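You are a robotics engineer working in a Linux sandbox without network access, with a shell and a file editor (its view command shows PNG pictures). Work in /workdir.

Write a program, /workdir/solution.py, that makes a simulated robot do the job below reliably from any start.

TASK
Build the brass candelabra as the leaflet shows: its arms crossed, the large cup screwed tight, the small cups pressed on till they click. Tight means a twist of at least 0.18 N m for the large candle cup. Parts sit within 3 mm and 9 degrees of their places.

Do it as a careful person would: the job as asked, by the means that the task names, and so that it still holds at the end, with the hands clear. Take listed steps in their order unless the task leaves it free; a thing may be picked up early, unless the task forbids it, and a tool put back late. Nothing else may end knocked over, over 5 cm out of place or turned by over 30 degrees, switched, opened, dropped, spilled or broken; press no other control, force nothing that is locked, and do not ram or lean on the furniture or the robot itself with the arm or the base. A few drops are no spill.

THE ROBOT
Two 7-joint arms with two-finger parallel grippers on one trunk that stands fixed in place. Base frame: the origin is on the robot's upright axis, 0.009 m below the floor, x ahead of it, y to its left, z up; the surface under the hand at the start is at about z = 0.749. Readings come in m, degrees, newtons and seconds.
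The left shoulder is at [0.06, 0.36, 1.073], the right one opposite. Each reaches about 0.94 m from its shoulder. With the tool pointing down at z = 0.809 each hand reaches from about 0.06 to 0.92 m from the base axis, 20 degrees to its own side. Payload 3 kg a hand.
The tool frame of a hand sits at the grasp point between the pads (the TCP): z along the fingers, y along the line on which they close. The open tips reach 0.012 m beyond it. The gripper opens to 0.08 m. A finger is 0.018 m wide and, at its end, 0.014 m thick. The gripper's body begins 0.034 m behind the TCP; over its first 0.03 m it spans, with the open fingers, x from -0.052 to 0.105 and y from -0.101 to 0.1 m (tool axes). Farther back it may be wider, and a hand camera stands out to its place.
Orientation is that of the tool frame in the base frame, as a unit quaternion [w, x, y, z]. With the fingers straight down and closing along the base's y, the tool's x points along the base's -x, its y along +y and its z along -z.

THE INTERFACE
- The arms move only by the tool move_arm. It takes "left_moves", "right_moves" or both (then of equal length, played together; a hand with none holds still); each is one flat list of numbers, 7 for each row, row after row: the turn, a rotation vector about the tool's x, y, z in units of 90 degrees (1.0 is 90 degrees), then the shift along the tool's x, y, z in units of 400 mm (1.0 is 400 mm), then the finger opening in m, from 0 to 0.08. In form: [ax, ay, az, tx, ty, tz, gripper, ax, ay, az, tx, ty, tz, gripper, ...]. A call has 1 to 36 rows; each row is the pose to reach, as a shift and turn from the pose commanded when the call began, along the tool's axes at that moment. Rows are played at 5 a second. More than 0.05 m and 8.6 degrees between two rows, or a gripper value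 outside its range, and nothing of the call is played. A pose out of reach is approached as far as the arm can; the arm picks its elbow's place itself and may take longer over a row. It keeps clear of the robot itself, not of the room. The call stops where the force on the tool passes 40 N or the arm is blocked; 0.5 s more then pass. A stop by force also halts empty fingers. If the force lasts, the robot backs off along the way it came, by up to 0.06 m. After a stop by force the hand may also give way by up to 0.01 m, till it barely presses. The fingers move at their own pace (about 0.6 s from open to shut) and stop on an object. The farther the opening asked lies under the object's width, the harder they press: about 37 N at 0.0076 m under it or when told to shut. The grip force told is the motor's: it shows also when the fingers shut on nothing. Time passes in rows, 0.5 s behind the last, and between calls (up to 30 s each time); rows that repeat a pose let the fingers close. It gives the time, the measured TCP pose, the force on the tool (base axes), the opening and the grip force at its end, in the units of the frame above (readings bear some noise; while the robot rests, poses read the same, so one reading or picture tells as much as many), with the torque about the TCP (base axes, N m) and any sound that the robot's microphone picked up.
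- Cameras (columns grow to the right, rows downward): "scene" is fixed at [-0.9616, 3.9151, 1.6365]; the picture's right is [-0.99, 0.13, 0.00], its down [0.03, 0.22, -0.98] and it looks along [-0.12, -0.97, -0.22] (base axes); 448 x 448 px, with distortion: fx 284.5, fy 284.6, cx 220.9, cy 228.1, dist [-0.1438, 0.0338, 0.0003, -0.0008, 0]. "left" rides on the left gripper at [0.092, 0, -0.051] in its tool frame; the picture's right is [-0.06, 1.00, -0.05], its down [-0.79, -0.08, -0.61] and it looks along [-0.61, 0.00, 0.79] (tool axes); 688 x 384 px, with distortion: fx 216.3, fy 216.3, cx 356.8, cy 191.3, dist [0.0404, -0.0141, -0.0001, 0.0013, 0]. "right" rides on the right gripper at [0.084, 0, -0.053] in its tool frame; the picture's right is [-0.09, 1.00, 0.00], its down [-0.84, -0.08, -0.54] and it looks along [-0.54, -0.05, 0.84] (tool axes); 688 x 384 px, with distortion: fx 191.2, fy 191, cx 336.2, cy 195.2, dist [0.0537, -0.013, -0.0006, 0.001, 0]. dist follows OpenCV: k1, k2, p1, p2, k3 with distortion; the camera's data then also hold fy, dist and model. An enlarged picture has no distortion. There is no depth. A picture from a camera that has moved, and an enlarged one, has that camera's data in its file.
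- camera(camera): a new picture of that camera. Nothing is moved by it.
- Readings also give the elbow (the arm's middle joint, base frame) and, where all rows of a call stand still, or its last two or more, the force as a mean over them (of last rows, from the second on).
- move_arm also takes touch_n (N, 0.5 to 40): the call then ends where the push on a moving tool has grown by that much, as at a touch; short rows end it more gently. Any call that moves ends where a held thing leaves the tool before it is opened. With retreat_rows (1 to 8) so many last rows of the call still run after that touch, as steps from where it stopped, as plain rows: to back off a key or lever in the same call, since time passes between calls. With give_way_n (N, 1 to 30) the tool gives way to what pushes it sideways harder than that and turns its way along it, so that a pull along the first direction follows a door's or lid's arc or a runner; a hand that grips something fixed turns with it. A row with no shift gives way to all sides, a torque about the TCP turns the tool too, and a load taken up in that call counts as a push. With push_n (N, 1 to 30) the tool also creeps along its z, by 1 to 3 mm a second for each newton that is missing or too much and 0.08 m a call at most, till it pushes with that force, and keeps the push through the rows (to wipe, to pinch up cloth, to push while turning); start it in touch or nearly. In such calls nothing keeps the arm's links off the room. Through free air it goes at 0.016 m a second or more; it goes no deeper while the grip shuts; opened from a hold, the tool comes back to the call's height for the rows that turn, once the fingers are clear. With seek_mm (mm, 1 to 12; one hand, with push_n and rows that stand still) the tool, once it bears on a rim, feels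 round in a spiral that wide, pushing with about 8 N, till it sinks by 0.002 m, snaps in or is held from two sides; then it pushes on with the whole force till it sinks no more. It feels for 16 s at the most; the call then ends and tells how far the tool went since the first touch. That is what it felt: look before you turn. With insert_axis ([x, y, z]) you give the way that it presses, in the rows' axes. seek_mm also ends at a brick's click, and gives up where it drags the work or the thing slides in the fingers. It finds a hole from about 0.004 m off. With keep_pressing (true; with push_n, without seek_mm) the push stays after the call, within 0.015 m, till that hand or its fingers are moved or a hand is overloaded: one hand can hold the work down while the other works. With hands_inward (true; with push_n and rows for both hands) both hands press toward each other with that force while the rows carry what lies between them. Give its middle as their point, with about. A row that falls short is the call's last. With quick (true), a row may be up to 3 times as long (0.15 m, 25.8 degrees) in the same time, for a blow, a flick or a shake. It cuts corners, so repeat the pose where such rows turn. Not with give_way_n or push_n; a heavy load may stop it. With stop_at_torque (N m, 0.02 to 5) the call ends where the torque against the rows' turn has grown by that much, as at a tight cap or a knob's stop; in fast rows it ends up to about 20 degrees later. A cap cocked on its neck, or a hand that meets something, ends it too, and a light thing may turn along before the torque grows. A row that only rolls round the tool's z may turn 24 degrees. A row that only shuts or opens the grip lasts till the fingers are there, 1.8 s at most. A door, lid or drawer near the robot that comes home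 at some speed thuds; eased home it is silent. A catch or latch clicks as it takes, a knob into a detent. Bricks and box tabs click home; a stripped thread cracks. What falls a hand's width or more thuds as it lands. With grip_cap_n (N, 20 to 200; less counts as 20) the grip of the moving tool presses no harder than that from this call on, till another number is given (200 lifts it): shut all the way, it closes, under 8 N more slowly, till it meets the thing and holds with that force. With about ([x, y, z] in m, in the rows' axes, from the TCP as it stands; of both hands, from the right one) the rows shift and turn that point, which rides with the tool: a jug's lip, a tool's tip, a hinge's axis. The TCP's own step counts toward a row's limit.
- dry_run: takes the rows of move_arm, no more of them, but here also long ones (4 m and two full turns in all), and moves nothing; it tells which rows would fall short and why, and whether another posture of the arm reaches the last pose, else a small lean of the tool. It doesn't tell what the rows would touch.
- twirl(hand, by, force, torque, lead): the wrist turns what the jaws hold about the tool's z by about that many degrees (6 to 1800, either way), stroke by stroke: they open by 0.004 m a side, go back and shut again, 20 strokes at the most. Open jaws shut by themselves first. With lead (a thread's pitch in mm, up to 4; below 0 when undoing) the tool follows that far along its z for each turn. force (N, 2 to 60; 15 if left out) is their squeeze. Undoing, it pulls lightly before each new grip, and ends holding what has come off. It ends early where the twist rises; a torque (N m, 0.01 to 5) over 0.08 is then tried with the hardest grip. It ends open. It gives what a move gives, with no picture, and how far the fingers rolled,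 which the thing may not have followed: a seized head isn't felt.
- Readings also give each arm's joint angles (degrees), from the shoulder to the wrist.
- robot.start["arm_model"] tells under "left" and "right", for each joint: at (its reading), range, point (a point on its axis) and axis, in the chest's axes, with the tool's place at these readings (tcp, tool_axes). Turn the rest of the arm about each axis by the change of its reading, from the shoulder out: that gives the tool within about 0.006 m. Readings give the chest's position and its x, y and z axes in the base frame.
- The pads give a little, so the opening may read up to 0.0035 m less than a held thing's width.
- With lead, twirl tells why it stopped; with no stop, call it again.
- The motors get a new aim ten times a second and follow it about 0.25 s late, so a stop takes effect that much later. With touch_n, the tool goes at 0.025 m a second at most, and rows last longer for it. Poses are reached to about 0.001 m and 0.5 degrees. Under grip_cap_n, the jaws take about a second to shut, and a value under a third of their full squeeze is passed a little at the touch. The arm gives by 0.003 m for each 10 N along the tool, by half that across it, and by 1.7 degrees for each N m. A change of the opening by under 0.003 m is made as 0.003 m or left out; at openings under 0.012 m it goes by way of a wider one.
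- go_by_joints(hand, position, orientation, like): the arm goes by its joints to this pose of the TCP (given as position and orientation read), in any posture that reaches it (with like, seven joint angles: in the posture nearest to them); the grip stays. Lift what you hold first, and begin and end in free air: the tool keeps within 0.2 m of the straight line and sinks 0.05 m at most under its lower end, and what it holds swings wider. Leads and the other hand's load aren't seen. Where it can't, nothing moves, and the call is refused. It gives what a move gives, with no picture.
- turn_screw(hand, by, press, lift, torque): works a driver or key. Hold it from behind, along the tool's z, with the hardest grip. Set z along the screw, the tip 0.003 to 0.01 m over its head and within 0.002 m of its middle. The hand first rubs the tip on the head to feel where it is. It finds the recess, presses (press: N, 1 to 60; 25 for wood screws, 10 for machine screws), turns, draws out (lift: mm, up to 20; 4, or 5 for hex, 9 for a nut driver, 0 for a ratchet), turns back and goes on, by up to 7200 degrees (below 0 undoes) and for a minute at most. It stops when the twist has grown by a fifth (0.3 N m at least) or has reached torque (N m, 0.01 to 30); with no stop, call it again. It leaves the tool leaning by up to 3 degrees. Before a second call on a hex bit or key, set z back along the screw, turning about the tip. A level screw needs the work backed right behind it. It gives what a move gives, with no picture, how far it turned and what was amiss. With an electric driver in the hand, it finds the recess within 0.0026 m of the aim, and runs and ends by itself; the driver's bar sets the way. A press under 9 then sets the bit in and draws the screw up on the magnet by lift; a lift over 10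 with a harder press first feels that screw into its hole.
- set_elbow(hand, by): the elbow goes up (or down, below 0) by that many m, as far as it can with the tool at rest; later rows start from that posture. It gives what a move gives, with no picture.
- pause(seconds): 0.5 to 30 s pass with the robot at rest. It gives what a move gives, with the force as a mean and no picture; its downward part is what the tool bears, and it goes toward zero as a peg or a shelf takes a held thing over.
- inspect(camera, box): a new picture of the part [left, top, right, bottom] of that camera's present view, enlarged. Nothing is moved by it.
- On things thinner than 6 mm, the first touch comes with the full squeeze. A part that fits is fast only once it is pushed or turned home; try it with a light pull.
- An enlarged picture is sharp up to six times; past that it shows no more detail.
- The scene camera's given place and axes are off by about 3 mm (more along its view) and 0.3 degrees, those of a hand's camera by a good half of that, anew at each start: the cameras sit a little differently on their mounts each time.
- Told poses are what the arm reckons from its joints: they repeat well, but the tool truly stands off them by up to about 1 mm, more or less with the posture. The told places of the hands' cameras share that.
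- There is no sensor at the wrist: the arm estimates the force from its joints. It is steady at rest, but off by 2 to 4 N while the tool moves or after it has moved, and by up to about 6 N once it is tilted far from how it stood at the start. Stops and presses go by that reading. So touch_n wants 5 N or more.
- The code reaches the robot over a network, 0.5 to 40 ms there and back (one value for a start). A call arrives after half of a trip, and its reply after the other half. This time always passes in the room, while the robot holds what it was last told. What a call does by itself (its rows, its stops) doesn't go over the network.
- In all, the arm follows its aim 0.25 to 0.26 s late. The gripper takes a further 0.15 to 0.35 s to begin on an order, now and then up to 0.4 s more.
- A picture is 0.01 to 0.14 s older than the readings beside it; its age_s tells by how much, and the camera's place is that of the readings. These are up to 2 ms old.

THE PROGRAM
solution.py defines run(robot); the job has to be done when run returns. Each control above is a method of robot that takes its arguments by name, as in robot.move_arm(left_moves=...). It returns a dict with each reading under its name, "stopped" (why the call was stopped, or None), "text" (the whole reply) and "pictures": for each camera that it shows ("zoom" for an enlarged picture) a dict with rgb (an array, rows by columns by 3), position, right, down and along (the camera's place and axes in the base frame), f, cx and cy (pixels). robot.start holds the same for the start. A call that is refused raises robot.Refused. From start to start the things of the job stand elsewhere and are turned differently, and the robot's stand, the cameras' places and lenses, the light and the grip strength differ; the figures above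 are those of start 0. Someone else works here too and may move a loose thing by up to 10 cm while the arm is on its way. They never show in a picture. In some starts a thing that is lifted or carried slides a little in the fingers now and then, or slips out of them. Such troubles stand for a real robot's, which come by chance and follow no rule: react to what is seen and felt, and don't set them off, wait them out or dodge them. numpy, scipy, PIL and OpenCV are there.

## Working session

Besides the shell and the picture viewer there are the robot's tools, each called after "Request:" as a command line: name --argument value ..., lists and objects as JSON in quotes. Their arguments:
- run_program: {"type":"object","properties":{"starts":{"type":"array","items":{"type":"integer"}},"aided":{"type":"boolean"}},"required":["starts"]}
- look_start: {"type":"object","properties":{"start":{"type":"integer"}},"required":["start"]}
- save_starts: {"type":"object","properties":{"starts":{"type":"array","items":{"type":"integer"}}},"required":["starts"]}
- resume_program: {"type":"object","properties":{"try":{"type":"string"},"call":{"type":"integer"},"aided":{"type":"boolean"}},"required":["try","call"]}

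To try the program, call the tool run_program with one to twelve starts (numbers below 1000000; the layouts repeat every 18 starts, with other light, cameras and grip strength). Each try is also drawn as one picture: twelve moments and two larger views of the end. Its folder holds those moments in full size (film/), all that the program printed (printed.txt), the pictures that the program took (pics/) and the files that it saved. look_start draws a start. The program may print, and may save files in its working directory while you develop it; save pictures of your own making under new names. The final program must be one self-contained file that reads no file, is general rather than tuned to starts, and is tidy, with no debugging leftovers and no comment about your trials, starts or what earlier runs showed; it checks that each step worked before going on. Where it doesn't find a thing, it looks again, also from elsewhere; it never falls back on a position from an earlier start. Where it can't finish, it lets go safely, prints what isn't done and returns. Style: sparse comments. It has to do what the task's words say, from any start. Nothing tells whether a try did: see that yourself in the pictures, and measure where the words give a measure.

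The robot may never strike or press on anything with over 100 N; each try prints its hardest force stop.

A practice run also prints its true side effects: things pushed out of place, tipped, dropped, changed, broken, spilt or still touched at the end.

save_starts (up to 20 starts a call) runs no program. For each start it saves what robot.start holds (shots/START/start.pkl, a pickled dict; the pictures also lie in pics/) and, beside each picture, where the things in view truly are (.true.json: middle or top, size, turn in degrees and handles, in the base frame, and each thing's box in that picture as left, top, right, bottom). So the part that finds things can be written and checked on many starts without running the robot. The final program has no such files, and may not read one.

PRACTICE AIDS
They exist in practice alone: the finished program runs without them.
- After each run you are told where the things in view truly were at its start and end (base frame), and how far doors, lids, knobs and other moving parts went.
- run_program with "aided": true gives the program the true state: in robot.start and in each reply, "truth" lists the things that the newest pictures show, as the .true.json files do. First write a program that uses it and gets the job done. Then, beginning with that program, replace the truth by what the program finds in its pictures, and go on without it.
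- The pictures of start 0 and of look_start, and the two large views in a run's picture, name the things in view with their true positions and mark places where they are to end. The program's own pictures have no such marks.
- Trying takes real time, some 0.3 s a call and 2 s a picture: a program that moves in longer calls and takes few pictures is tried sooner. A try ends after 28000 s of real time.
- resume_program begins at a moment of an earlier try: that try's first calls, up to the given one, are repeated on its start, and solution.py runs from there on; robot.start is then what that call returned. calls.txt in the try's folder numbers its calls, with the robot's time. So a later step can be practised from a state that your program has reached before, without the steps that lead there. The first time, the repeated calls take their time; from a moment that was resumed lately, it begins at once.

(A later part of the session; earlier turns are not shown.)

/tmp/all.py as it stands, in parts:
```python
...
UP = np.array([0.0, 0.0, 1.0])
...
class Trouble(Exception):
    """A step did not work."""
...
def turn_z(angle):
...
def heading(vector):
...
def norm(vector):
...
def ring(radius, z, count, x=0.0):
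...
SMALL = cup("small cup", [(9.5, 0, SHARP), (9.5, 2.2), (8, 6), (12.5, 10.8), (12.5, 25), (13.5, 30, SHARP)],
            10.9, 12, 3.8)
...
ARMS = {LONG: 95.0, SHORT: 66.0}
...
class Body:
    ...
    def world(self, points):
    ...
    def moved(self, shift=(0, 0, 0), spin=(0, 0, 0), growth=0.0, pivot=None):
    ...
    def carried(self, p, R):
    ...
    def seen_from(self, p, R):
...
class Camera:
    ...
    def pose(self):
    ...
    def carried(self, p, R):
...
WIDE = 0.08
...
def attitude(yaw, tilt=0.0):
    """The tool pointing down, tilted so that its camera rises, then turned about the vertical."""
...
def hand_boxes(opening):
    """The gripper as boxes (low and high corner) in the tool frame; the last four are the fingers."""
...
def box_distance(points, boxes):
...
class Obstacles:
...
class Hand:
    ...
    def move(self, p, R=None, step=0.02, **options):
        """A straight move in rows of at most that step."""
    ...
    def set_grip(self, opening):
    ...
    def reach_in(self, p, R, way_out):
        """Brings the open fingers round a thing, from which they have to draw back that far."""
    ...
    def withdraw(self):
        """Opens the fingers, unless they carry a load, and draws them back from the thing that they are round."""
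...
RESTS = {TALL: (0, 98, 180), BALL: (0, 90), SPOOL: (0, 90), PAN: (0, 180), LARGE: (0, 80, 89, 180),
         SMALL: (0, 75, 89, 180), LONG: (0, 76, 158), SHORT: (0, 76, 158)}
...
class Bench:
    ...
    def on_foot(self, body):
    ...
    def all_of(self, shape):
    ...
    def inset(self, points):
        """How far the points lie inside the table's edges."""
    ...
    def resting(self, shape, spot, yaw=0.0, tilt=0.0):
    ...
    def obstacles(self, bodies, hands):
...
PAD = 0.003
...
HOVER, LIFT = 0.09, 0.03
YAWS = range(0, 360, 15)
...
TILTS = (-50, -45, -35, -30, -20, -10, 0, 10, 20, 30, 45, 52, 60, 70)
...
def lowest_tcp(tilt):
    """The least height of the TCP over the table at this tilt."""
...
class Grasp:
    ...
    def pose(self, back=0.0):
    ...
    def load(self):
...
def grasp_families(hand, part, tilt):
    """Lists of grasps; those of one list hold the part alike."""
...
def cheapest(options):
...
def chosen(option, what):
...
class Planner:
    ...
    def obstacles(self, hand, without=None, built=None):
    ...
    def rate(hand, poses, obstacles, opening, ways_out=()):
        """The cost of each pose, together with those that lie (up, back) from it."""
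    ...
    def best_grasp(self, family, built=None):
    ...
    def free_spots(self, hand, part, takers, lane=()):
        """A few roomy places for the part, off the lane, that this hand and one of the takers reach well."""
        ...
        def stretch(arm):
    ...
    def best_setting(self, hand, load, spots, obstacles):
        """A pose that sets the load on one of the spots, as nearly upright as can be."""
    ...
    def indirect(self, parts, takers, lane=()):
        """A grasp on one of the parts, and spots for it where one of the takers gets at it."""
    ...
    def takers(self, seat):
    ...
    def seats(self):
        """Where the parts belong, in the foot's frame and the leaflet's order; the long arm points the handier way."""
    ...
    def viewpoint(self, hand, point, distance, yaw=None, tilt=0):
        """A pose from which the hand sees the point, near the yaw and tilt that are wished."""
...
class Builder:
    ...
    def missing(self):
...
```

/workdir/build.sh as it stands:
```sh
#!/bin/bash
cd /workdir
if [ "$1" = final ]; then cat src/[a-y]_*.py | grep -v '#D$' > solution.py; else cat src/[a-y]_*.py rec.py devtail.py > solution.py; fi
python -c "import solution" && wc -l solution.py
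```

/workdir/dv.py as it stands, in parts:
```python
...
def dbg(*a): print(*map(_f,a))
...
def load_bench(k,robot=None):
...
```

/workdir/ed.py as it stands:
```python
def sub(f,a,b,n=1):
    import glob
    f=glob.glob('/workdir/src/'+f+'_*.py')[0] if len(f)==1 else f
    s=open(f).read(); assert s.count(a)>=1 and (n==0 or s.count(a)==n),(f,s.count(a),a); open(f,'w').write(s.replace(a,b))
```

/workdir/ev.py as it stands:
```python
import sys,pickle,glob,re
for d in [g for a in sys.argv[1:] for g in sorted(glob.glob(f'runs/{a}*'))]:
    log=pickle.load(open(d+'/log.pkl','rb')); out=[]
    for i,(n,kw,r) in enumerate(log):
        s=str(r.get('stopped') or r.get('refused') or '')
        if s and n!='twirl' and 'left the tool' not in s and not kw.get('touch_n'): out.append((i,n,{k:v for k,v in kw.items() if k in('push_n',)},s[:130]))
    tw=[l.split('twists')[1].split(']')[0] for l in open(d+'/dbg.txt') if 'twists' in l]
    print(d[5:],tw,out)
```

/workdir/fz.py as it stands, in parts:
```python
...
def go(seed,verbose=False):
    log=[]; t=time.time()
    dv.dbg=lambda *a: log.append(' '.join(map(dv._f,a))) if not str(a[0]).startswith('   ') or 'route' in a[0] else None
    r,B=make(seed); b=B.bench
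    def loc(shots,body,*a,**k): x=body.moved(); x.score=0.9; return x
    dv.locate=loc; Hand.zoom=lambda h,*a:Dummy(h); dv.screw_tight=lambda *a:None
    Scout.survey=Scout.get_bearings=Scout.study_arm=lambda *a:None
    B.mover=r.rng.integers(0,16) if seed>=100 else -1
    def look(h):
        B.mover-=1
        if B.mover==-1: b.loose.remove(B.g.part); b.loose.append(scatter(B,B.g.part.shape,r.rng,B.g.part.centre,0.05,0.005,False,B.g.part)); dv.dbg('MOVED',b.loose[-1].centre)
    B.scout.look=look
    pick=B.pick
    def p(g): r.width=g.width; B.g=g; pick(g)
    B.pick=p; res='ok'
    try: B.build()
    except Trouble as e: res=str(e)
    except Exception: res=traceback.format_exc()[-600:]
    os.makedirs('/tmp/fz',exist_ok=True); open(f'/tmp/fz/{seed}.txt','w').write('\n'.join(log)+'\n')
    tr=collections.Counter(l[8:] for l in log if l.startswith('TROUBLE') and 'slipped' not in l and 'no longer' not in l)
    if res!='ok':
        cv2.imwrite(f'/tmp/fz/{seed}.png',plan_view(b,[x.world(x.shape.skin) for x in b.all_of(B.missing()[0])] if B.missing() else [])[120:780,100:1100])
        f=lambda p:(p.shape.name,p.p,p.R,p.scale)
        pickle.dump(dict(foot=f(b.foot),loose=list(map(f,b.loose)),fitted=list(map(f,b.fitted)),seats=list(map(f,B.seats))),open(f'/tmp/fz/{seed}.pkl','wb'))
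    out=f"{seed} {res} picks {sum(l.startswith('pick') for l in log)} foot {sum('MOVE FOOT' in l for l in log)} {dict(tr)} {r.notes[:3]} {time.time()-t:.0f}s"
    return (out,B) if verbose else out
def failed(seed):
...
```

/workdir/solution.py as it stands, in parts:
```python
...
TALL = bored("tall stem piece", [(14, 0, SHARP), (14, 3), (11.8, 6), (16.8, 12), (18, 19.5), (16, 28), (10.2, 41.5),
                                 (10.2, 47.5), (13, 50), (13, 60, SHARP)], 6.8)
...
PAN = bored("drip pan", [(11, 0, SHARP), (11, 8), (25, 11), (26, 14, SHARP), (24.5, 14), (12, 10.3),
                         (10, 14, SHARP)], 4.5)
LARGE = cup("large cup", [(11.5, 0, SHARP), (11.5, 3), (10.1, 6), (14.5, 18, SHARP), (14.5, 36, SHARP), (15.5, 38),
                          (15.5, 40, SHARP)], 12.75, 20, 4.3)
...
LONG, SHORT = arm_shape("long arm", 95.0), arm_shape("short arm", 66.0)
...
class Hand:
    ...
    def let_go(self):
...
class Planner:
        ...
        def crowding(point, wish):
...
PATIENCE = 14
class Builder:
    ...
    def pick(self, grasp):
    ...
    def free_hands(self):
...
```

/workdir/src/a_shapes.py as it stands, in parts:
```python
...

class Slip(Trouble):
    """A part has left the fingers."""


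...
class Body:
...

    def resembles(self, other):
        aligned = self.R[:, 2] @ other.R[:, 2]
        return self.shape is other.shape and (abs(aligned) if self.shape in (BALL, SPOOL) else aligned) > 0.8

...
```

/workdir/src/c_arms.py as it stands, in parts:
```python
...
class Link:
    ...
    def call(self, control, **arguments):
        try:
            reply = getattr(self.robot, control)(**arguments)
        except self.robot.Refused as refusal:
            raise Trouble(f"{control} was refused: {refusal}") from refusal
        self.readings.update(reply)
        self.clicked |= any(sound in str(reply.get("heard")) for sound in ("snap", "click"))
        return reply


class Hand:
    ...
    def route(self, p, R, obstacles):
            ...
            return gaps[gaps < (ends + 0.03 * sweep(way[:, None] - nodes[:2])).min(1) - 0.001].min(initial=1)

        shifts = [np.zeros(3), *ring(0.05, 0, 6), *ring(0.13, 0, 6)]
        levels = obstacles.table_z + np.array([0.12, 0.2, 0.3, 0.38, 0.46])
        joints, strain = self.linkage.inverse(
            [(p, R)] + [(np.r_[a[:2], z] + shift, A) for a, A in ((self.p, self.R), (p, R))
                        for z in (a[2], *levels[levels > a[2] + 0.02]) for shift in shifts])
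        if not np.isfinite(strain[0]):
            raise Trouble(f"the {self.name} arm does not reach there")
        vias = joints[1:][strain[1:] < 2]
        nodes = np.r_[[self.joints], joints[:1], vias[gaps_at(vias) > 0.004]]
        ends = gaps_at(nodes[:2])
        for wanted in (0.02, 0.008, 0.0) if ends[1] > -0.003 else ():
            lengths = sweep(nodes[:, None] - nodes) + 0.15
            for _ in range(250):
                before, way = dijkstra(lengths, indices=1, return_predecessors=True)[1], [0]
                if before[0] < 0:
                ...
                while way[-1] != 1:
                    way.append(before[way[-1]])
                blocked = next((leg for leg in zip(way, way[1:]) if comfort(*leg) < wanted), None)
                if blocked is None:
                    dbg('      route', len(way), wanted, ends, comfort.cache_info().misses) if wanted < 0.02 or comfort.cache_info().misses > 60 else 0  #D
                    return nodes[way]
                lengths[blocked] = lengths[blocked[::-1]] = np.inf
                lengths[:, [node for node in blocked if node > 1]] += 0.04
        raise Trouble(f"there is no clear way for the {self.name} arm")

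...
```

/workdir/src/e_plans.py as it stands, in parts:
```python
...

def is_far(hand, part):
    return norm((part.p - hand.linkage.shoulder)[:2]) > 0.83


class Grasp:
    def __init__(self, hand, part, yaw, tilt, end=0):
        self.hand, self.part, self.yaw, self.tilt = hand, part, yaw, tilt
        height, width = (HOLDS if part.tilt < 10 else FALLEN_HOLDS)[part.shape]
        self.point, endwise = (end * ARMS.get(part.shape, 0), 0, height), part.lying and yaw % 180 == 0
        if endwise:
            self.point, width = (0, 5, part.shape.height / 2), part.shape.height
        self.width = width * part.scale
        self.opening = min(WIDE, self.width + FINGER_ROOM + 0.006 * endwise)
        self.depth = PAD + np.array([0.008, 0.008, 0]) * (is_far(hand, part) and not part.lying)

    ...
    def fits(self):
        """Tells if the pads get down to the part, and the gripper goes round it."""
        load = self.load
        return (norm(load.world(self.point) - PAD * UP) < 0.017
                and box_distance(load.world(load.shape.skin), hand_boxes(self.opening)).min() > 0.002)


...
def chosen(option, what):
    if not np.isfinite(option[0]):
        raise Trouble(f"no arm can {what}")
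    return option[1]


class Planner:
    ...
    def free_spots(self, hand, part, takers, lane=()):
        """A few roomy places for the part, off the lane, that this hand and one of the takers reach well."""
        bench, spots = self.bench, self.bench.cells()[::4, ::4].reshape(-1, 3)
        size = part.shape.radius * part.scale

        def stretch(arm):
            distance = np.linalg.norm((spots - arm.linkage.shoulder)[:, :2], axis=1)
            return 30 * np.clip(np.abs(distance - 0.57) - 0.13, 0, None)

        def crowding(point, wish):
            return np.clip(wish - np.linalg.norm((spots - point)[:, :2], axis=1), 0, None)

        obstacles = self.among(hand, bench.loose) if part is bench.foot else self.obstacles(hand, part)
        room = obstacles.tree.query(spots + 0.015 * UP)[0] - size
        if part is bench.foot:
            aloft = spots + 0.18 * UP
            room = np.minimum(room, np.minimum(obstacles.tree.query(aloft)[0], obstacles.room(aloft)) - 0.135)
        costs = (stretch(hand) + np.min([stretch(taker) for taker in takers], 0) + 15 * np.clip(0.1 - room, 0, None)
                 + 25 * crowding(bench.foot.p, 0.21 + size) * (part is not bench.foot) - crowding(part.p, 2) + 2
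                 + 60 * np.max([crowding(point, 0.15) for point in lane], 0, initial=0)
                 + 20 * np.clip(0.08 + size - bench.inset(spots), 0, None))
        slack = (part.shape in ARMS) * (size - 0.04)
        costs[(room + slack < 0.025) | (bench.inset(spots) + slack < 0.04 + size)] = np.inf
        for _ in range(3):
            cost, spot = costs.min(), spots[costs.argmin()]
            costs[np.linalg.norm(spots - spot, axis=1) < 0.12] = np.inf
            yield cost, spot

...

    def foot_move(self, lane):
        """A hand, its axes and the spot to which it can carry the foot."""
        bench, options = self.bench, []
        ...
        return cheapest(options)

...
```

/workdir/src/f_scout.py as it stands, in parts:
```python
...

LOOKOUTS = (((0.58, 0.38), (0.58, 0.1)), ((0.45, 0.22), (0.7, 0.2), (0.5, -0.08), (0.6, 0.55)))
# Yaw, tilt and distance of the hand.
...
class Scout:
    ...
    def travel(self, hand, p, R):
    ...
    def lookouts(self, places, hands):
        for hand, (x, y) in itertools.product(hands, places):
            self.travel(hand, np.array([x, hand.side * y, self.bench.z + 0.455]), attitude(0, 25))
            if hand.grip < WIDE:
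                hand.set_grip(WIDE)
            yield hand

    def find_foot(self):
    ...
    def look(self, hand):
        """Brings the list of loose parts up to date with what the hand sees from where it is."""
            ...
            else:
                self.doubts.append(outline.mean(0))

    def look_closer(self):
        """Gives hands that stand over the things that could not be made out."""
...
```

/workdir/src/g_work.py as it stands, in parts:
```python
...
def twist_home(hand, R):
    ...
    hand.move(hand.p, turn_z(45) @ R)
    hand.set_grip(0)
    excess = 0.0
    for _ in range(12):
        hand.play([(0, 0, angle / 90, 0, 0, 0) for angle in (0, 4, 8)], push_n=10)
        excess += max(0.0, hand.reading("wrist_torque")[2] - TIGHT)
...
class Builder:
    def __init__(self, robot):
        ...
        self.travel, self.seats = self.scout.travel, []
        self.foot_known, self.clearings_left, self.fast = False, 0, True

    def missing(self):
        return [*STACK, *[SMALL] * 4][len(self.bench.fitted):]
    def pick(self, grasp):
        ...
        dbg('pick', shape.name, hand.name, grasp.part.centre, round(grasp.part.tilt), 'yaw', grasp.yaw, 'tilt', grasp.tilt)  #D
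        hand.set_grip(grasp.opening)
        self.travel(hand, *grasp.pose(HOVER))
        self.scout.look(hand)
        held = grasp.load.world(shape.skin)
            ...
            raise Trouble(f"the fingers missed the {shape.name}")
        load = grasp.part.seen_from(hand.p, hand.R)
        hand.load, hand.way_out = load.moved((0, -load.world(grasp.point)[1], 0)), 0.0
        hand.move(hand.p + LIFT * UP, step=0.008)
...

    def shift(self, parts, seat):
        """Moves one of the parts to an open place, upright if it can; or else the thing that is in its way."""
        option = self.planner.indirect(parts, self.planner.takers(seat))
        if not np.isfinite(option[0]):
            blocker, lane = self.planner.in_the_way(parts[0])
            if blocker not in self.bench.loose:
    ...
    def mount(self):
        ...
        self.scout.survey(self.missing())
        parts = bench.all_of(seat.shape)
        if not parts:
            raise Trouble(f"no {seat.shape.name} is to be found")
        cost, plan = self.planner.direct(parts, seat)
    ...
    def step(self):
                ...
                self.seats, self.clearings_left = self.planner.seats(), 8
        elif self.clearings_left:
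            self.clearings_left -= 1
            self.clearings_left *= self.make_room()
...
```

```bash
cd /workdir && cp -r src bak/src_025 && python - <<'E'
from ed import sub
sub('g','''    hand.set_grip(0)
    excess = 0.0
''','''    hand.set_grip(0)
    hand.move(hand.p - 0.002 * UP, step=0.001)
    excess = 0.0
''')
# planner
sub('e','''def is_far(hand, part):
''','''def stretch(hand, spots):
    """The cost of working at spots that are too near to the hand's shoulder, or too far from it."""
    distance = np.linalg.norm((spots - hand.linkage.shoulder)[..., :2], axis=-1)
    return 30 * np.clip(np.abs(distance - 0.57) - 0.13, 0, None)


def is_far(hand, part):
''')
sub('e','''        def stretch(arm):
            distance = np.linalg.norm((spots - arm.linkage.shoulder)[:, :2], axis=1)
            return 30 * np.clip(np.abs(distance - 0.57) - 0.13, 0, None)

''','')
sub('e','''        costs = (stretch(hand) + np.min([stretch(taker) for taker in takers], 0) + 15 * np.clip(0.1 - room, 0, None)
''','''        costs = (stretch(hand, spots) + np.min([stretch(taker, spots) for taker in takers], 0)
                 + 15 * np.clip(0.1 - room, 0, None)
''')
sub('e','''    def foot_move(self, lane):
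''','''    def dragging(self, points, holds, part=None):
        """A hand, its pose at one of the holds, and a shift that slides the thing with these points into the open."""
        def drawback(shift):
            way = points + np.multiply.outer((0.3, 0.6, 1), shift)[:, None]
            jostled = np.mean((others.distance(way) < 0.008) | (bench.inset(way) < 0.03))
            end = way[-1].mean(0)
            return 30 * (jostled + max(0, 0.15 - others.tree.query(end + 0.07 * UP)[0])) + stretch(hand, end)

        bench, options = self.bench, []
        for hand, hold in itertools.product(self.hands, holds):
            others, outward = self.obstacles(hand, part), heading(hold - hand.linkage.shoulder)
            everything = Obstacles(np.r_[others.points, points], bench.z, others.wall)
            shifts = sorted([*ring(0.06, 0.002, 12), *ring(0.11, 0.002, 12)], key=drawback)[:4]
            for rise, tilt in itertools.product((0, 0.012, 0.024), (0, -20, 20, -30, 35, 50)):
                place = np.r_[hold[:2], max(hold[2], bench.z + lowest_tcp(tilt)) + rise]
                frames = np.array([attitude(outward + yaw, tilt) for yaw in YAWS])
                costs = self.rate(hand, [(place, R) for R in frames], everything, WIDE, ((0, HOVER), (0, HOVER / 2)))
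                best = costs.argsort()[:min(4, np.isfinite(costs).sum())]
                for shift in shifts if len(best) else ():
                    more = np.max([self.rate(hand, [(place + share * shift, R) for R in frames[best]], others, 0.05)
                                   for share in (0.3, 0.6, 1)], 0)
                    options += [(cost + drawback(shift) + 150 * rise + abs(tilt) / 40, (hand, place, R, shift))
                                for cost, R in zip(costs[best] + more, frames[best])]
        return cheapest(options)

    def part_dragging(self, part):
        holds = [part.world((end * ARMS[part.shape], 0, 26)) for end in (1, -1)] if part.shape in ARMS else []
        return self.dragging(part.world(part.shape.skin), holds + [part.centre], part)

    def foot_move(self, lane):
''')
# scout
sub('f','''(0.7, 0.2), (0.5''','''(0.63, 0.25), (0.5''')
sub('f','''                self.doubts.append(outline.mean(0))
''','''                self.doubts.append(outline[::1 + len(outline) // 300])
''')
a=open('src/f_scout.py').read(); i=a.index('    def look_closer(self):')
a=a[:i]+'''    def puzzles(self):
        """The thickest spots and the outlines of things that could not be made out, the most often seen first."""
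        known = self.bench.obstacles(self.bench.loose, self.hands)
        spots = np.array([outline[cKDTree(outline).query_ball_point(outline, 0.016, return_length=True).argmax()]
                          for outline in self.doubts]).reshape(-1, 3)
        near = np.linalg.norm(spots[:, None] - spots, axis=-1) < 0.025
        left = known.distance(spots) > 0.012
        while left.any():
            group = np.flatnonzero(near[((near & left).sum(1) * left).argmax()] & left)
            left[group] = False
            yield np.median(spots[group], 0), [self.doubts[i] for i in group]

    def visit(self, spot, distance, yaw, tilt):
        """Gives the hand that best gets this view of the spot, if there is one, once it is there."""
        views = {hand: self.planner.viewpoint(hand, spot, distance, yaw, tilt) for hand in self.hands}
        hand = min(views, key=lambda hand: views[hand][0])
        with contextlib.suppress(NoWay):
            self.travel(hand, *chosen(views[hand], "get a close look"))
            yield hand

    def look_closer(self, visited):
        for spot, _ in list(self.puzzles())[:5]:
            if all(norm(spot - place) > 0.03 for place in visited):
                visited.append(spot)
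                yield from self.visit(spot, 0.2, heading(self.bench.foot.p - spot), 15)

    def round_the_foot(self):
        for yaw in range(0, 360, 60):
            yield from self.visit(self.bench.foot.p - 0.1 * turn_z(yaw)[:, 0], 0.17, yaw, -12)

    def survey(self, wanted):
        """Looks round, from more and more places, till all of the wanted shapes are found."""
        bench, self.doubts, visited = self.bench, [], []
        hands = sorted(self.hands, key=lambda hand: -norm(hand.p - hand.park[0]))
        for tour in (*(self.lookouts(places[::-1], hands) for places in LOOKOUTS), self.round_the_foot()):
            bench.loose = [part for part in bench.loose if len(bench.all_of(part.shape)) <= wanted.count(part.shape)]
            stations = itertools.chain(tour, self.look_closer(visited))
            while not bench.holds(wanted) and (hand := next(stations, None)):
                self.look(hand)


'''
open('src/f_scout.py','w').write(a)
sub('f','''            self.travel(hand, np.array([x, hand.side * y, self.bench.z + 0.455]), attitude(0, 25))
            if hand.grip < WIDE:
                hand.set_grip(WIDE)
            yield hand
''','''            with contextlib.suppress(NoWay):
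                self.travel(hand, np.array([x, hand.side * y, self.bench.z + 0.455]), attitude(0, 25))
                if hand.grip < WIDE:
                    hand.set_grip(WIDE)
                yield hand
''')
sub('a','''class Slip(Trouble):
''','''class NoWay(Trouble):
    """An arm can't get to where it is wanted."""


class Slip(Trouble):
''')
sub('c','''raise Trouble(f"the {self.name} arm does not reach there")''','''raise NoWay(f"the {self.name} arm does not reach there")''')
sub('c','''raise Trouble(f"there is no clear way''','''raise NoWay(f"there is no clear way''')
sub('c','''raise Trouble(f"{control} was refused''','''raise NoWay(f"{control} was refused''')
sub('e','''raise Trouble(f"no arm can''','''raise NoWay(f"no arm can''')
# work
sub('g','''        self.foot_known, self.clearings_left, self.fast = False, 0, True
''','''        self.foot_known, self.clearings_left, self.fast = False, 0, True
        self.missed, self.dragged = [], []
''')
sub('g','''        hand.set_grip(grasp.opening)
        self.travel(hand, *grasp.pose(HOVER))
''','''        self.missed.append(grasp.part)
        hand.set_grip(grasp.opening)
        self.travel(hand, *grasp.pose(HOVER))
''')
sub('g','''        load = grasp.part.seen_from(hand.p, hand.R)
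''','''        load, self.missed = grasp.part.seen_from(hand.p, hand.R), []
''')
sub('g','''    def shift(self, parts, seat):
        """Moves one of the parts to an open place, upright if it can; or else the thing that is in its way."""
        option = self.planner.indirect(parts, self.planner.takers(seat))
        if not np.isfinite(option[0]):
''','''    def drag(self, option):
        """Slides a thing over the table as planned; tells if there was a plan."""
        if not np.isfinite(option[0]):
            return False
        hand, p, R, shift = option[1]
        dbg('DRAG', hand.name, option[0], p, shift, round(np.degrees(np.arcsin(R[2, 0]))))  #D
        self.dragged.append(p)
        hand.set_grip(WIDE)
        self.travel(hand, p - HOVER * R[:, 2], R)
        self.bench.loose = [part for part in self.bench.loose if not part.comes_near(p, 0.02)]
        hand.reach_in(p, R, HOVER)
        hand.set_grip(0)
        hand.move(p + shift, R, 0.005, touch_n=12)
        dbg('   dragged', (hand.p - p) * 1e3, hand.opening)  #D
        hand.withdraw()
        return True

    def may_drag(self, spot):
        return sum(norm((spot - place)[:2]) < 0.03 for place in self.dragged) < 3

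    def shift(self, parts, seat):
        """Moves one of the parts to an open place, upright if it can; or else the thing that is in its way."""
        option = self.planner.indirect(parts, self.planner.takers(seat))
        if not np.isfinite(option[0]):
            if any(self.may_drag(part.centre) and self.drag(self.planner.part_dragging(part)) for part in parts):
                return
''')
sub('g','''        parts = bench.all_of(seat.shape)
        if not parts:
''','''        for spot, outlines in () if bench.holds(self.missing()) else self.scout.puzzles():
            if len(outlines) > 1 and self.may_drag(spot) and self.drag(self.planner.dragging(outlines[-1], [spot])):
                return
        parts = bench.all_of(seat.shape)
        if not parts:
''')
sub('g','''        elif self.clearings_left:
''','''        elif len(self.missed) > 1 and norm(self.missed[-1].centre - self.missed[-2].centre) < 0.02:
            part, self.missed = self.missed[-1], []
            self.drag(self.planner.part_dragging(part))
        elif self.clearings_left:
''')
sub('a','''    def resembles(self, other):
''','''    def comes_near(self, point, distance):
        return np.linalg.norm((self.world(self.shape.skin) - point)[:, :2], axis=1).min() < distance

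    def resembles(self, other):
''')
E
cat /tmp/fz_a.txt | tail -27 | grep -v " ok .* {} "; cat > t23.py <<'E'
from dv import *
B=load_bench(6); b=B.bench; h=B.hands[0]; b.scale=0.00092
print('              ',' '.join('%4d'%t for t in TILTS))
for sh in ARMS:
  for r in RESTS[sh][1:]:
    for y,z in ((0,28),(0,31),(5,31),(-5,31),(8,28)):
        part=b.resting(sh,np.array([.5,.2,0]),0,r); row=[]
        for t in TILTS:
            g=Grasp(h,part,90,t,1); g.point=(g.point[0],y,z); l=g.load
            row.append('%4.1f'%(1e3*box_distance(l.world(sh.skin),hand_boxes(g.opening)).min()) if norm(l.world(g.point)-PAD*UP)<0.017 else '   .')
        print('%-5s%4d %2d %2d'%(sh.name[:5],r,y,z),' '.join(row))
    g=Grasp(h,part,90,0,1); print([round(g.load.carried(np.zeros(3),attitude(0,t)).tilt) for t in (-30,30)])
E
python t23.py
```

```text
1008 no arm can get at the short arm picks 4 foot 0 {'no arm can get at the short arm': 22} [] 22s
1021 the large cup is no longer where it was picks 35 foot 0 {} [] 172s
1025 no arm can get at the long arm picks 2 foot 0 {'no arm can get at the long arm': 22} [] 18s
1027 ok picks 24 foot 0 {'there is no clear way for the left arm': 1} [] 108s
1030 no arm can get at the long arm picks 2 foot 0 {'no arm can get at the long arm': 22} [] 16s
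1034 no arm can get at the short arm picks 6 foot 0 {'no arm can get at the short arm': 22} [] 34s
                -50  -45  -35  -30  -20  -10    0   10   20   30   45   52   60   70
long   76  0 28    .    .  7.0  3.2  4.2  5.5  6.3  6.5  6.5  6.2  4.0  2.2  5.4    .
long   76  0 31    .    .  7.0  5.9  6.5  7.0  7.0  7.0  7.0  7.0  4.0  1.9  4.8    .
long   76  5 31    .    .  7.0  7.0  6.4  6.5  7.0  7.0  7.0  7.0  7.0  6.5  5.1  8.5
long   76 -5 31    .    .  7.0  7.0  7.0  7.0  7.0  7.0  6.9  4.3  0.5  0.0  4.5    .
long   76  8 28    .    .  7.0  7.0  6.0  4.9  5.0  6.2  7.0  7.0  7.0  7.0  6.7  8.1
[106, 46]
long  158  0 28    .    .  0.0  0.2  0.0  0.0  0.0  0.0  0.0  0.0  0.0  0.0  0.0    .
long  158  0 31    .    .    .  1.1  0.4  0.0  0.0  0.0  0.0  0.0  0.0  0.0    .    .
long  158  5 31    .    .  0.0  4.8  4.4  2.1  0.0  0.0  0.0  0.0  0.0  0.0  0.0    .
long  158 -5 31    .    .    .  0.0  0.0  0.0  0.0  0.0  0.0  0.0  0.0  0.0    .    .
long  158  8 28    .    .  0.7  6.1  5.8  3.5  0.0  0.0  0.0  0.0  0.0  0.0  0.0    .
[172, 128]
short  76  0 28    .    .  2.8  0.0  0.0  0.8  1.2  1.2  1.2  1.2  0.2  0.0  2.5    .
short  76  0 31    .    .  4.2  0.8  1.3  1.9  2.4  2.7  2.7  2.3  0.0  0.0  0.2    .
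short  76  5 31    .    .  3.6  2.5  1.7  1.2  1.5  2.4  3.1  3.5  3.1  1.9  1.1  6.0
short  76 -5 31    .    .  4.9  2.5  3.3  3.5  3.4  3.0  0.5  0.0  0.0  0.0  0.0    .
short  76  8 28    .    .  2.7  2.5  1.6  1.2  0.7  1.2  1.3  1.8  2.5  2.6  2.5  7.2
[106, 46]
short 158  0 28    .    .  0.0  0.0  0.0  0.0  0.0  0.0  0.0  0.0  0.0  0.0  0.0    .
short 158  0 31    .    .    .  0.0  0.0  0.0  0.0  0.0  0.0  0.0  0.0  0.0    .    .
short 158  5 31    .    .  0.0  0.8  0.4  0.0  0.0  0.0  0.0  0.0  0.0  0.0  0.0    .
short 158 -5 31    .    .    .  0.0  0.0  0.0  0.0  0.0  0.0  0.0  0.0  0.0    .    .
short 158  8 28    .    .  0.0  1.3  1.6  0.0  0.0  0.0  0.0  0.0  0.0  0.0  0.0    .
[172, 128]
```

```bash
cd /workdir && pkill -f fz.py; python - <<'E'
from ed import sub
sub('e','''(end * ARMS.get(part.shape, 0), 0, height), part''','''(end * ARMS.get(part.shape, 0), 8 * abs(end), height), part''')
sub('e','''FINGER_ROOM + 0.006 * endwise)''','''FINGER_ROOM + 0.006 * endwise - 0.004 * abs(end))''')
sub('e','''hand_boxes(self.opening)).min() > 0.002)''','''hand_boxes(self.opening)).min() > 0.001)''')
sub('fz.py','''    B.pick=p; res='ok'
''','''    B.pick=p; res='ok'; drag=B.drag
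    def d(o):
        old=list(b.loose); x=drag(o)
        if x:
            gone=sorted([q for q in old if q not in b.loose],key=lambda q:np.linalg.norm(q.world(q.shape.skin)-o[1][1],axis=1).min())
            b.loose+=[gone[0].moved(o[1][3]*[1,1,0])]+gone[1:]
        return x
    B.drag=d
''')
E
python t23.py | grep " 8 28"; timeout 550 python fz.py 119 1000 1008 1025 1030 1034; grep -h DRAG /tmp/fz/{119,1000,1008,1025,1030,1034}.txt
```

```text
long   76  8 28    .    .  5.0  5.0  5.0  5.0  5.0  5.0  5.0  5.0  5.0  5.0  5.0  6.2
long  158  8 28    .    .  1.9  5.0  5.0  3.5  0.0  0.0  0.0  0.0  0.0  0.0  0.0    .
short  76  8 28    .    .  3.9  3.7  2.3  2.1  0.7  1.2  2.5  3.4  3.9  4.0  3.1  7.0
short 158  8 28    .    .  0.0  2.1  1.7  0.4  0.0  0.0  0.0  0.0  0.0  0.0  0.0    .
119 ok picks 20 foot 0 {} [] 49s
1000 ok picks 13 foot 0 {} [] 34s
1008 ok picks 21 foot 0 {} [] 114s
1025 ok picks 18 foot 1 {} [] 40s
1030 ok picks 18 foot 0 {} [] 103s
1034 ok picks 20 foot 0 {} [] 67s
DRAG left 3.861 [0.878 0.282 0.755] [-0.095 -0.055  0.002] 20
DRAG right 4.385 [ 0.859 -0.044  0.777] [-0.03  -0.052  0.002] 35
DRAG right 2.785 [ 0.829 -0.096  0.777] [-0.052 -0.03   0.002] 20
DRAG left 4.096 [0.938 0.358 0.778] [-0.11   0.     0.002] 35
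DRAG left 1.73 [0.866 0.341 0.775] [-0.11   0.     0.002] -20
DRAG left 2.031 [0.861 0.444 0.769] [-0.055 -0.095  0.002] -20
DRAG left 1.259 [0.546 0.247 0.761] [0.    0.11  0.002] -20
```

```bash
cd /workdir && cat > t24.py <<'E'
from fz import *
B=failed(1021); b=B.bench; P=B.planner; seat=b.on_foot(B.seats[len(b.fitted)]); takers=P.takers(seat); print([h.name for h in takers],b.foot.p)
for part in b.all_of(SMALL):
  print(part.centre,round(part.tilt),round(heading(part.R[:,2])))
  for hand in B.hands:
    spots=list(P.free_spots(hand,part,takers)); ob=P.obstacles(hand,part); print(hand.name,spots)
    for tilt in TILTS:
        for fam in grasp_families(hand,part,tilt):
            c,g=P.best_grasp(fam)
            if np.isfinite(c) and g.yaw%180: print('  ',tilt,g.yaw,round(c,2),round(P.best_setting(hand,g.load,spots,ob)[0],2))
E
python t24.py
```

```text
['right', 'left'] [0.5171 0.1383 0.7405]
[0.7399 0.3299 0.7534] 89 -180
left [(np.float64(0.014643961436300312), array([0.74  , 0.33  , 0.7405])), (np.float64(0.12077215192111734), array([0.74  , 0.21  , 0.7405])), (np.float64(0.1210081754818173), array([0.74  , 0.45  , 0.7405]))]
   -20 270 0.12 7.25
   -10 270 0.07 7.2
   0 90 0.29 7.23
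   0 270 0.35 7.29
   10 90 0.01 7.14
   20 90 0.06 7.19
right [(np.float64(0.45475322273683694), array([ 0.58  , -0.09  ,  0.7405])), (np.float64(0.5129472960352457), array([ 0.46  , -0.09  ,  0.7405])), (np.float64(0.5809848870404686), array([ 0.54  , -0.21  ,  0.7405]))]
```

```bash
cd /workdir && python - <<'E'
from ed import sub
sub('e','''        for _ in range(3):
            cost, spot = costs.min()''','''        for _ in range(5):
            cost, spot = costs.min()''')
sub('e','''        self.bench, self.hands = bench, hands
''','''        self.bench, self.hands, self.poor_spots = bench, hands, []
''')
sub('e','''                 + 20 * np.clip(0.08 + size''','''                 + 20 * sum(crowding(point, 0.1) for point in self.poor_spots)
                 + 20 * np.clip(0.08 + size''')
sub('g','''        hand.let_go()

    def move_foot''','''        if tilt:
            self.planner.poor_spots.append(body.centre)
        hand.let_go()

    def move_foot''')
E
cat > sab3.py <<'E'

# dev only: turn parts over before the build, with the program's own grasps
_step=Builder.step; _todo=[]; _n=[0]
def _sab(self):
    if self.foot_known and not _n[0]:
        _n[0]=1; _todo.extend([[(LONG,76),(SHORT,76),(PAN,95)],[(LONG,76),(LONG,158),(SHORT,76),(SHORT,158)],[(TALL,98),(TALL,180),(PAN,95),(SMALL,89),(SMALL,180),(LARGE,180)]][{3:0,8:1,11:2}[min((3,8,11),key=lambda k:abs({3:.714,8:.522,11:.644}[k]-self.bench.foot.p[0]))]])
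    if self.foot_known and _todo:
        b=self.bench; self.free_hands(); self.scout.survey(self.missing()); shape,want=_todo.pop(0); part=max(b.all_of(shape),key=lambda p:p.tilt); dbg('SABOTAGE',shape.name,want)
        opts=[]
        for hand in self.hands:
            spots=list(self.planner.free_spots(hand,part,[hand]))[:3]; ob=self.planner.obstacles(hand,part)
            for t in (-35,-30,-20,45,52,60):
                fams=grasp_families(hand,part,t)
                if shape in ARMS and not part.lying:
                    fams=[[Grasp(hand,part,y,t,e)] for y in (90,270) for e in (1,-1)]
                    for g, in fams: g.point=(g.point[0],0,28); g.width=40*part.scale; g.opening=g.width+0.01
                if shape is TALL and not part.lying:
                    for g in sum(fams,[]): g.point=(0,0,36); g.width=0.031
                if shape in (LARGE,SMALL) and part.lying:
                    for g in sum(fams,[]): g.point=(0,0,14+4*(shape is LARGE))
                for fam in fams:
                    c,g=self.planner.best_grasp(fam)
                    if not np.isfinite(c): continue
                    for u in TILTS:
                        body=g.load.carried(np.zeros(3),attitude(0,u)); fall=max(0.001,lowest_tcp(u)+body.lowest)
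                        if abs(body.tilt-want)<(12 if shape is not PAN else 2) and fall<0.02:
                            poses=[(s-R@g.load.centre*[1,1,0]+(fall-body.lowest)*UP,R) for _,s in spots for R in [attitude(y,u) for y in YAWS]]
                            opts+=[(c+k+abs(body.tilt-want)/5+fall*100,(g,p)) for k,p in zip(self.planner.rate(hand,poses,ob,0.06,((0.04,0),(0,0.06))),poses)]
        g,(p,R)=chosen(cheapest(opts),'sab'); hand=g.hand; self.pick(g)
        self.travel(hand,p+0.04*UP,R); hand.move(p,R,0.004,touch_n=8); hand.let_go(); return
    _step(self)
Builder.step=_sab; PATIENCE=26
_mount=Builder.mount
def _m(self):
    if len(self.bench.fitted)>=7: global PATIENCE; PATIENCE=0
    _mount(self)
E
./build.sh && cat sab3.py >> solution.py && python -c "import solution"; (nohup python fz.py 1021 1035:1075 > /tmp/fz_a.txt 2>&1 &)
```

```text
2055 solution.py
```

Request:
run_program --starts '[3,8,11]' --aided true

```text
start 3: the program ran to its end; ended at 926 s after 608 calls; force stops 0; side effects: none; picture: runs/026_start3/film.png
truly, at the start (base frame, m): tall stem piece middle [0.577, 0.439, 0.779], turned -152.0 degrees; copper-banded stem ball middle [0.601, -0.056, 0.761], turned 121.0 degrees; long candelabra arm middle [0.656, 0.362, 0.767], turned -165.0 degrees; short stem spool middle [0.594, 0.071, 0.763], turned 130.0 degrees; short candelabra arm middle [0.648, -0.193, 0.767], turned 92.0 degrees; drip pan middle [0.807, 0.275, 0.756], turned -96.0 degrees; large candle cup middle [0.525, 0.109, 0.764], turned -82.0 degrees; small candle cup middle [0.647, 0.525, 0.764], turned -107.0 degrees; small candle cup middle [0.71, 0.304, 0.764], turned -64.0 degrees; small candle cup middle [0.57, -0.108, 0.764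], turned 76.0 degrees; small candle cup middle [0.724, -0.142, 0.764], turned 143.0 degrees
truly, at the end (base frame, m): tall stem piece middle [0.713, 0.157, 0.812], turned 102.0 degrees; copper-banded stem ball middle [0.714, 0.156, 0.854], turned -108.0 degrees; long candelabra arm middle [0.714, 0.157, 0.884], turned -158.0 degrees; short stem spool middle [0.713, 0.157, 0.898], turned 112.0 degrees; small candle cup middle [0.803, 0.192, 0.91], turned -157.0 degrees; small candle cup middle [0.625, 0.121, 0.91], turned 116.0 degrees
[]

start 8: the program ran to its end; ended at 241 s after 197 calls; force stops 0; side effects: none; picture: runs/026_start8/film.png
truly, at the start (base frame, m): tall stem piece middle [0.42, 0.224, 0.762], turned 60.0 degrees; copper-banded stem ball middle [0.457, -0.234, 0.744], turned 80.0 degrees; long candelabra arm middle [0.596, -0.296, 0.75], turned 41.0 degrees; short stem spool middle [0.467, -0.132, 0.746], turned 109.0 degrees; short candelabra arm middle [0.606, 0.397, 0.75], turned -121.0 degrees; drip pan middle [0.671, 0.057, 0.739], turned -103.0 degrees; large candle cup middle [0.715, 0.209, 0.747], turned -68.0 degrees; small candle cup middle [0.316, -0.198, 0.747], turned 112.0 degrees; small candle cup middle [0.522, 0.208, 0.747], turned 9.0 degrees; small candle cup middle [0.452, 0.103, 0.747], turned -82.0 degrees; small candle cup middle [0.396, -0.089, 0.747], turned 99.0 degrees; candelabra foot middle [0.522, 0.002, 0.832], turned -143.0 degrees; candelabra leaflet middle [0.821, -0.239, 0.857], turned -105.0 degrees
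truly, at the end (base frame, m): tall stem piece middle [0.42, 0.224, 0.762], turned 60.0 degrees; copper-banded stem ball middle [0.457, -0.234, 0.744], turned 80.0 degrees; short stem spool middle [0.467, -0.132, 0.746], turned 109.0 degrees; drip pan middle [0.671, 0.057, 0.739], turned -103.0 degrees; large candle cup middle [0.715, 0.209, 0.747], turned -68.0 degrees; small candle cup middle [0.316, -0.198, 0.747], turned 112.0 degrees; small candle cup middle [0.522, 0.208, 0.747], turned 9.0 degrees; small candle cup middle [0.452, 0.103, 0.747], turned -82.0 degrees; small candle cup middle [0.396, -0.089, 0.747], turned 99.0 degrees
CRASH ing()); shape,want=_todo.pop(0); part=max(b.all_of(shape),key=lambda p:p.tilt); dbg('SABOTAGE',shape.name,want)
                                                                                                      ~~~^^^^^^^^^^^^^^^^^^^^^^^^^^^^^^^^^^^^^
ValueError: max() iterable argument is empty

[]

start 11: the program ran to its end; ended at 1984 s after 1097 calls; force stops 1, the hardest at 40 N; side effects: none; picture: runs/026_start11/film.png
truly, at the start (base frame, m): tall stem piece middle [0.645, 0.101, 0.765], turned 57.0 degrees; copper-banded stem ball middle [0.431, -0.208, 0.747], turned 170.0 degrees; long candelabra arm middle [0.611, 0.257, 0.753], turned -69.0 degrees; short stem spool middle [0.489, 0.241, 0.749], turned 134.0 degrees; short candelabra arm middle [0.557, -0.26, 0.752], turned 93.0 degrees; drip pan middle [0.451, 0.086, 0.742], turned 48.0 degrees; large candle cup middle [0.4, -0.155, 0.749], turned 177.0 degrees; small candle cup middle [0.582, 0.078, 0.75], turned -41.0 degrees; small candle cup middle [0.749, -0.011, 0.75], turned 40.0 degrees; small candle cup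 middle [0.611, -0.374, 0.75], turned 4.0 degrees; small candle cup middle [0.625, -0.302, 0.75], turned -44.0 degrees; candelabra foot middle [0.644, -0.029, 0.839], turned -39.0 degrees; candelabra leaflet middle [0.882, -0.385, 0.866], turned -104.0 degrees
truly, at the end (base frame, m): tall stem piece middle [0.644, -0.03, 0.798], turned -115.0 degrees; copper-banded stem ball middle [0.644, -0.03, 0.84], turned -136.0 degrees; long candelabra arm middle [0.644, -0.03, 0.87], turned -131.0 degrees; short stem spool middle [0.645, -0.03, 0.885], turned 109.0 degrees; short candelabra arm middle [0.644, -0.03, 0.917], turned 139.0 degrees; drip pan middle [0.644, -0.029, 0.925], turned -19.0 degrees; large candle cup middle [0.644, -0.03, 0.952], turned 172.0 degrees; small candle cup middle [0.707, 0.043, 0.896], turned -98.0 degrees; small candle cup middle [0.695, -0.074, 0.943], turned 57.0 degrees; small candle cup middle [0.581, -0.104, 0.896], turned -16.0 degrees
['100 125 TROUBLE the tall stem piece slipped out of the fingers', '359 596 TROUBLE the fingers missed the tall stem piece', '380 635 TROUBLE the fingers missed the tall stem piece', '820 1476 TROUBLE go_by_joints was refused: it found no way there; nothing moved']
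```

```bash
cd /workdir && f(){ grep -E "SABOT|pick|  set |see |DRAG|dragged|TROUB|grip|heard|FOOT" $1/dbg.txt | awk -v a=$2 -v b=$3 '$1>=a && $1<=b' | cut -d' ' -f1,3- | cut -c1-120; }; f runs/026_start3 88 420 | grep -v -E "grip|SABOT"; echo; f runs/026_start8 88 175| grep -v grip; python ev.py 026
```

```text
89   see [0.6547 0.3604 0.7648] [('long arm', 0, 0.68), ('long arm', 159, 0.32)]
89 pick long arm left [0.6572 0.3618 0.7680] 0 yaw 270 tilt 45
112   see [0.5719 0.6239 0.7648] [('long arm', 73, 0.57), ('small cup', 73, 0.18)]
113   see [0.5006 0.7545 0.7648] []
113 pick short arm right [0.6480 -0.1941 0.7680] 0 yaw 90 tilt -30
137   see [0.6375 -0.2921 0.7648] [('short arm', 74, 0.62), ('small cup', 0, 0.25)]
137 pick drip pan left [0.8077 0.2744 0.7569] 0 yaw 263.5 tilt -35
165   see [0.5306 0.3298 0.7648] [('drip pan', 0, 0.72), ('drip pan', 180, 0.33)]
166   see [0.4753 0.7526 0.7648] []
166 pick tall stem piece left [0.5782 0.4379 0.7801] 0 yaw 8.535 tilt 45
194 pick stem ball right [0.6012 -0.0569 0.7619] 0 yaw 89.24 tilt 45
228 pick long arm left [0.5838 0.6153 0.7667] 73 yaw 270 tilt 30
248    set -35 -1.236 8.227 [-1.70 1.50 0.40]
250 pick long arm left [0.7180 0.5875 0.7680] 0 yaw 180 tilt 0
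276 pick stem spool right [0.5944 0.0703 0.7639] 0 yaw 53.83 tilt -20
315   see [0.7290 -0.1444 0.7648] [('small cup', 0, 0.71), ('small cup', 180, 0.26)]
315 pick short arm left [0.6406 -0.2908 0.7667] 74 yaw 270 tilt 45
336    set -30 -1.041 0.9418 [-1.10 0.10 1.80]
338 pick short arm left [0.7402 0.4494 0.7680] 0 yaw 0 tilt 0
364 pick drip pan left [0.5318 0.3315 0.7569] 0 yaw 311.5 tilt 0
394 pick large cup right [0.5258 0.1060 0.7647] 88 yaw 90 tilt -20
415    set 60 -0.5716 10.8 [2.30 -1.00 0.60]
417 pick large cup right [0.5835 -0.3488 0.7700] 0 yaw 60.32 tilt 20

110   see [0.5356 0.4777 0.7477] [('long arm', 73, 0.21), ('small cup', 77, 0.08)]
111   see [0.6495 0.0556 0.7477] []
115   see [0.5366 0.4770 0.7477] [('small cup', 87, 0.27), ('long arm', 73, 0.25)]
122   see [0.5376 0.4747 0.7477] [('long arm', 72, 0.19)]
126   see [0.6658 0.0342 0.7477] []
132   see [0.5276 0.4940 0.7477] [('small cup', 0, 0.33), ('long arm', 71, 0.32)]
136   see [0.5264 0.4958 0.7477] [('small cup', 0, 0.29), ('small cup', 180, 0.29)]
137   see [0.6046 0.3676 0.7477] []
142   see [0.5330 0.4794 0.7477] [('stem ball', 92, 0.44), ('long arm', 71, 0.29)]
143   see [0.6025 0.3722 0.7477] []
148   see [0.5428 0.4595 0.7477] [('long arm', 73, 0.11)]
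152   see [0.5429 0.4580 0.7477] [('small cup', 88, 0.24), ('small cup', 76, 0.23)]
156   see [0.5449 0.4527 0.7477] [('long arm', 72, 0.33)]
157   see [0.6496 0.0744 0.7477] []
167   see [0.5425 0.4592 0.7477] [('long arm', 64, 0.3)]
168   see [0.6451 0.0558 0.7477] []
172   see [0.5463 0.4554 0.7477] [('short arm', 79, 0.04)]
026_start11 [] [(379, 'move_arm', {}, 'stopped in row 2 (right hand): the force on the tool passed its limit at 40 N (the readings are from after the stop); the commande'), (820, 'go_by_joints', {}, 'it found no way there; nothing moved')]
026_start3 [] []
026_start8 [] []
```

```bash
cd /workdir && f(){ grep -E "SABOT|pick|  set |DRAG|dragged|TROUB|grip|FOOT" $1/dbg.txt | awk -v a=$2 -v b=$3 '$1>=a && $1<=b' | cut -d' ' -f1,3- | cut -c1-100; }; f runs/026_start11 320 480;  f runs/026_start11 560 850 | grep -v grip; grep -v -E "^[0-9]+ [0-9]+ " runs/026_start11/dbg.txt | cut -c1-100 | tr '\n' ' '
```

```text
321    grip 0.0626 0.06102 [-0.06 -0.13 -0.15]
327    set 0 -1.368 91.66 [-0.40 1.60 -3.10]
329 pick tall stem piece right [0.5008 -0.4287 0.7528] 98 yaw 90 tilt 0
339    grip 0.036 0.03661 [-0.06 -0.36 -0.11]
345    set 0 -0.6565 96.38 [-2.10 1.90 1.20]
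347 pick tall stem piece right [0.6608 -0.6099 0.7528] 98 yaw 90 tilt -35
358    grip 0.025 0.03661 [0.03 0.19 1.89]
359 TROUBLE the fingers missed the tall stem piece
367 pick tall stem piece right [0.6798 -0.6125 0.7528] 96 yaw 90 tilt -35
379    grip 0 0.03661 [1.58 -0.99 15.04]
380 TROUBLE the fingers missed the tall stem piece
381 DRAG right 1.079 [0.6798 -0.6125 0.7528] [-0.05 -0.03 0.00] 0
387    dragged [-51.87 -30.84 1.91] 0.0259
395 pick tall stem piece right [0.6434 -0.6423 0.7528] 96 yaw 90 tilt -30
407    grip 0.0362 0.03661 [-0.13 0.04 -0.15]
421    set -20 -0.569 96.58 [-1.70 3.00 -3.30]
423 pick tall stem piece right [0.4402 -0.0701 0.7528] 98 yaw 90 tilt 0
433    grip 0.036 0.03661 [0.32 -0.24 -0.29]
439    set 0 -1.013 96.37 [-1.20 2.70 -1.90]
441 pick tall stem piece right [0.6999 -0.3510 0.7528] 98 yaw 90 tilt 0
451    grip 0.036 0.03661 [-0.01 -0.36 0.30]
456    set 0 -1.624 96.16 [-1.70 2.50 -0.40]
458 pick tall stem piece right [0.6791 -0.4505 0.7528] 98 yaw 90 tilt 20
468    grip 0.036 0.03661 [0.41 -0.06 -0.73]
474    set 20 -1.839 96.44 [-1.50 2.50 2.00]
476 pick tall stem piece right [0.5605 -0.5898 0.7528] 98 yaw 180 tilt 0
579    set -35 -1.991 8.918 [-2.40 0.00 4.90]
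581 pick tall stem piece left [0.7608 0.3540 0.7660] 0 yaw 104.8 tilt 45
608 pick stem ball right [0.4312 -0.2068 0.7477] 0 yaw 22.39 tilt 30
642 pick long arm left [0.6105 0.2568 0.7538] 0 yaw 0 tilt 0
687 pick stem spool left [0.4888 0.2413 0.7497] 0 yaw 299.5 tilt 0
718 pick short arm right [0.5564 -0.2586 0.7538] 0 yaw 0 tilt 0
749 pick drip pan left [0.6781 0.3993 0.7426] 0 yaw 318.6 tilt 0
780 pick large cup right [0.6014 -0.5082 0.7558] 180 yaw 284.7 tilt 60
801    set -30 -1.393 89.92 [-0.80 0.90 -1.10]
803 pick large cup left [0.4997 -0.2905 0.7509] 89 yaw 90 tilt -30
820 TROUBLE go_by_joints was refused: it found no way there; nothing moved
829    set 45 -0.27 1.826 [-1.40 -1.80 2.00]
831 pick large cup left [0.5614 0.2098 0.7558] 0 yaw 388 tilt 0
100 go_by_joints ['stopped (left hand): the held thing left the tool; the commanded pose is now the  820 go_by_joints ['it found no way there; nothing moved'] 922 move_arm ['heard: snap'] 957 move_arm ['heard: snap'] 991 move_arm ['heard: snap'] 1089 move_arm ['heard: snap'] cpu 468 
```

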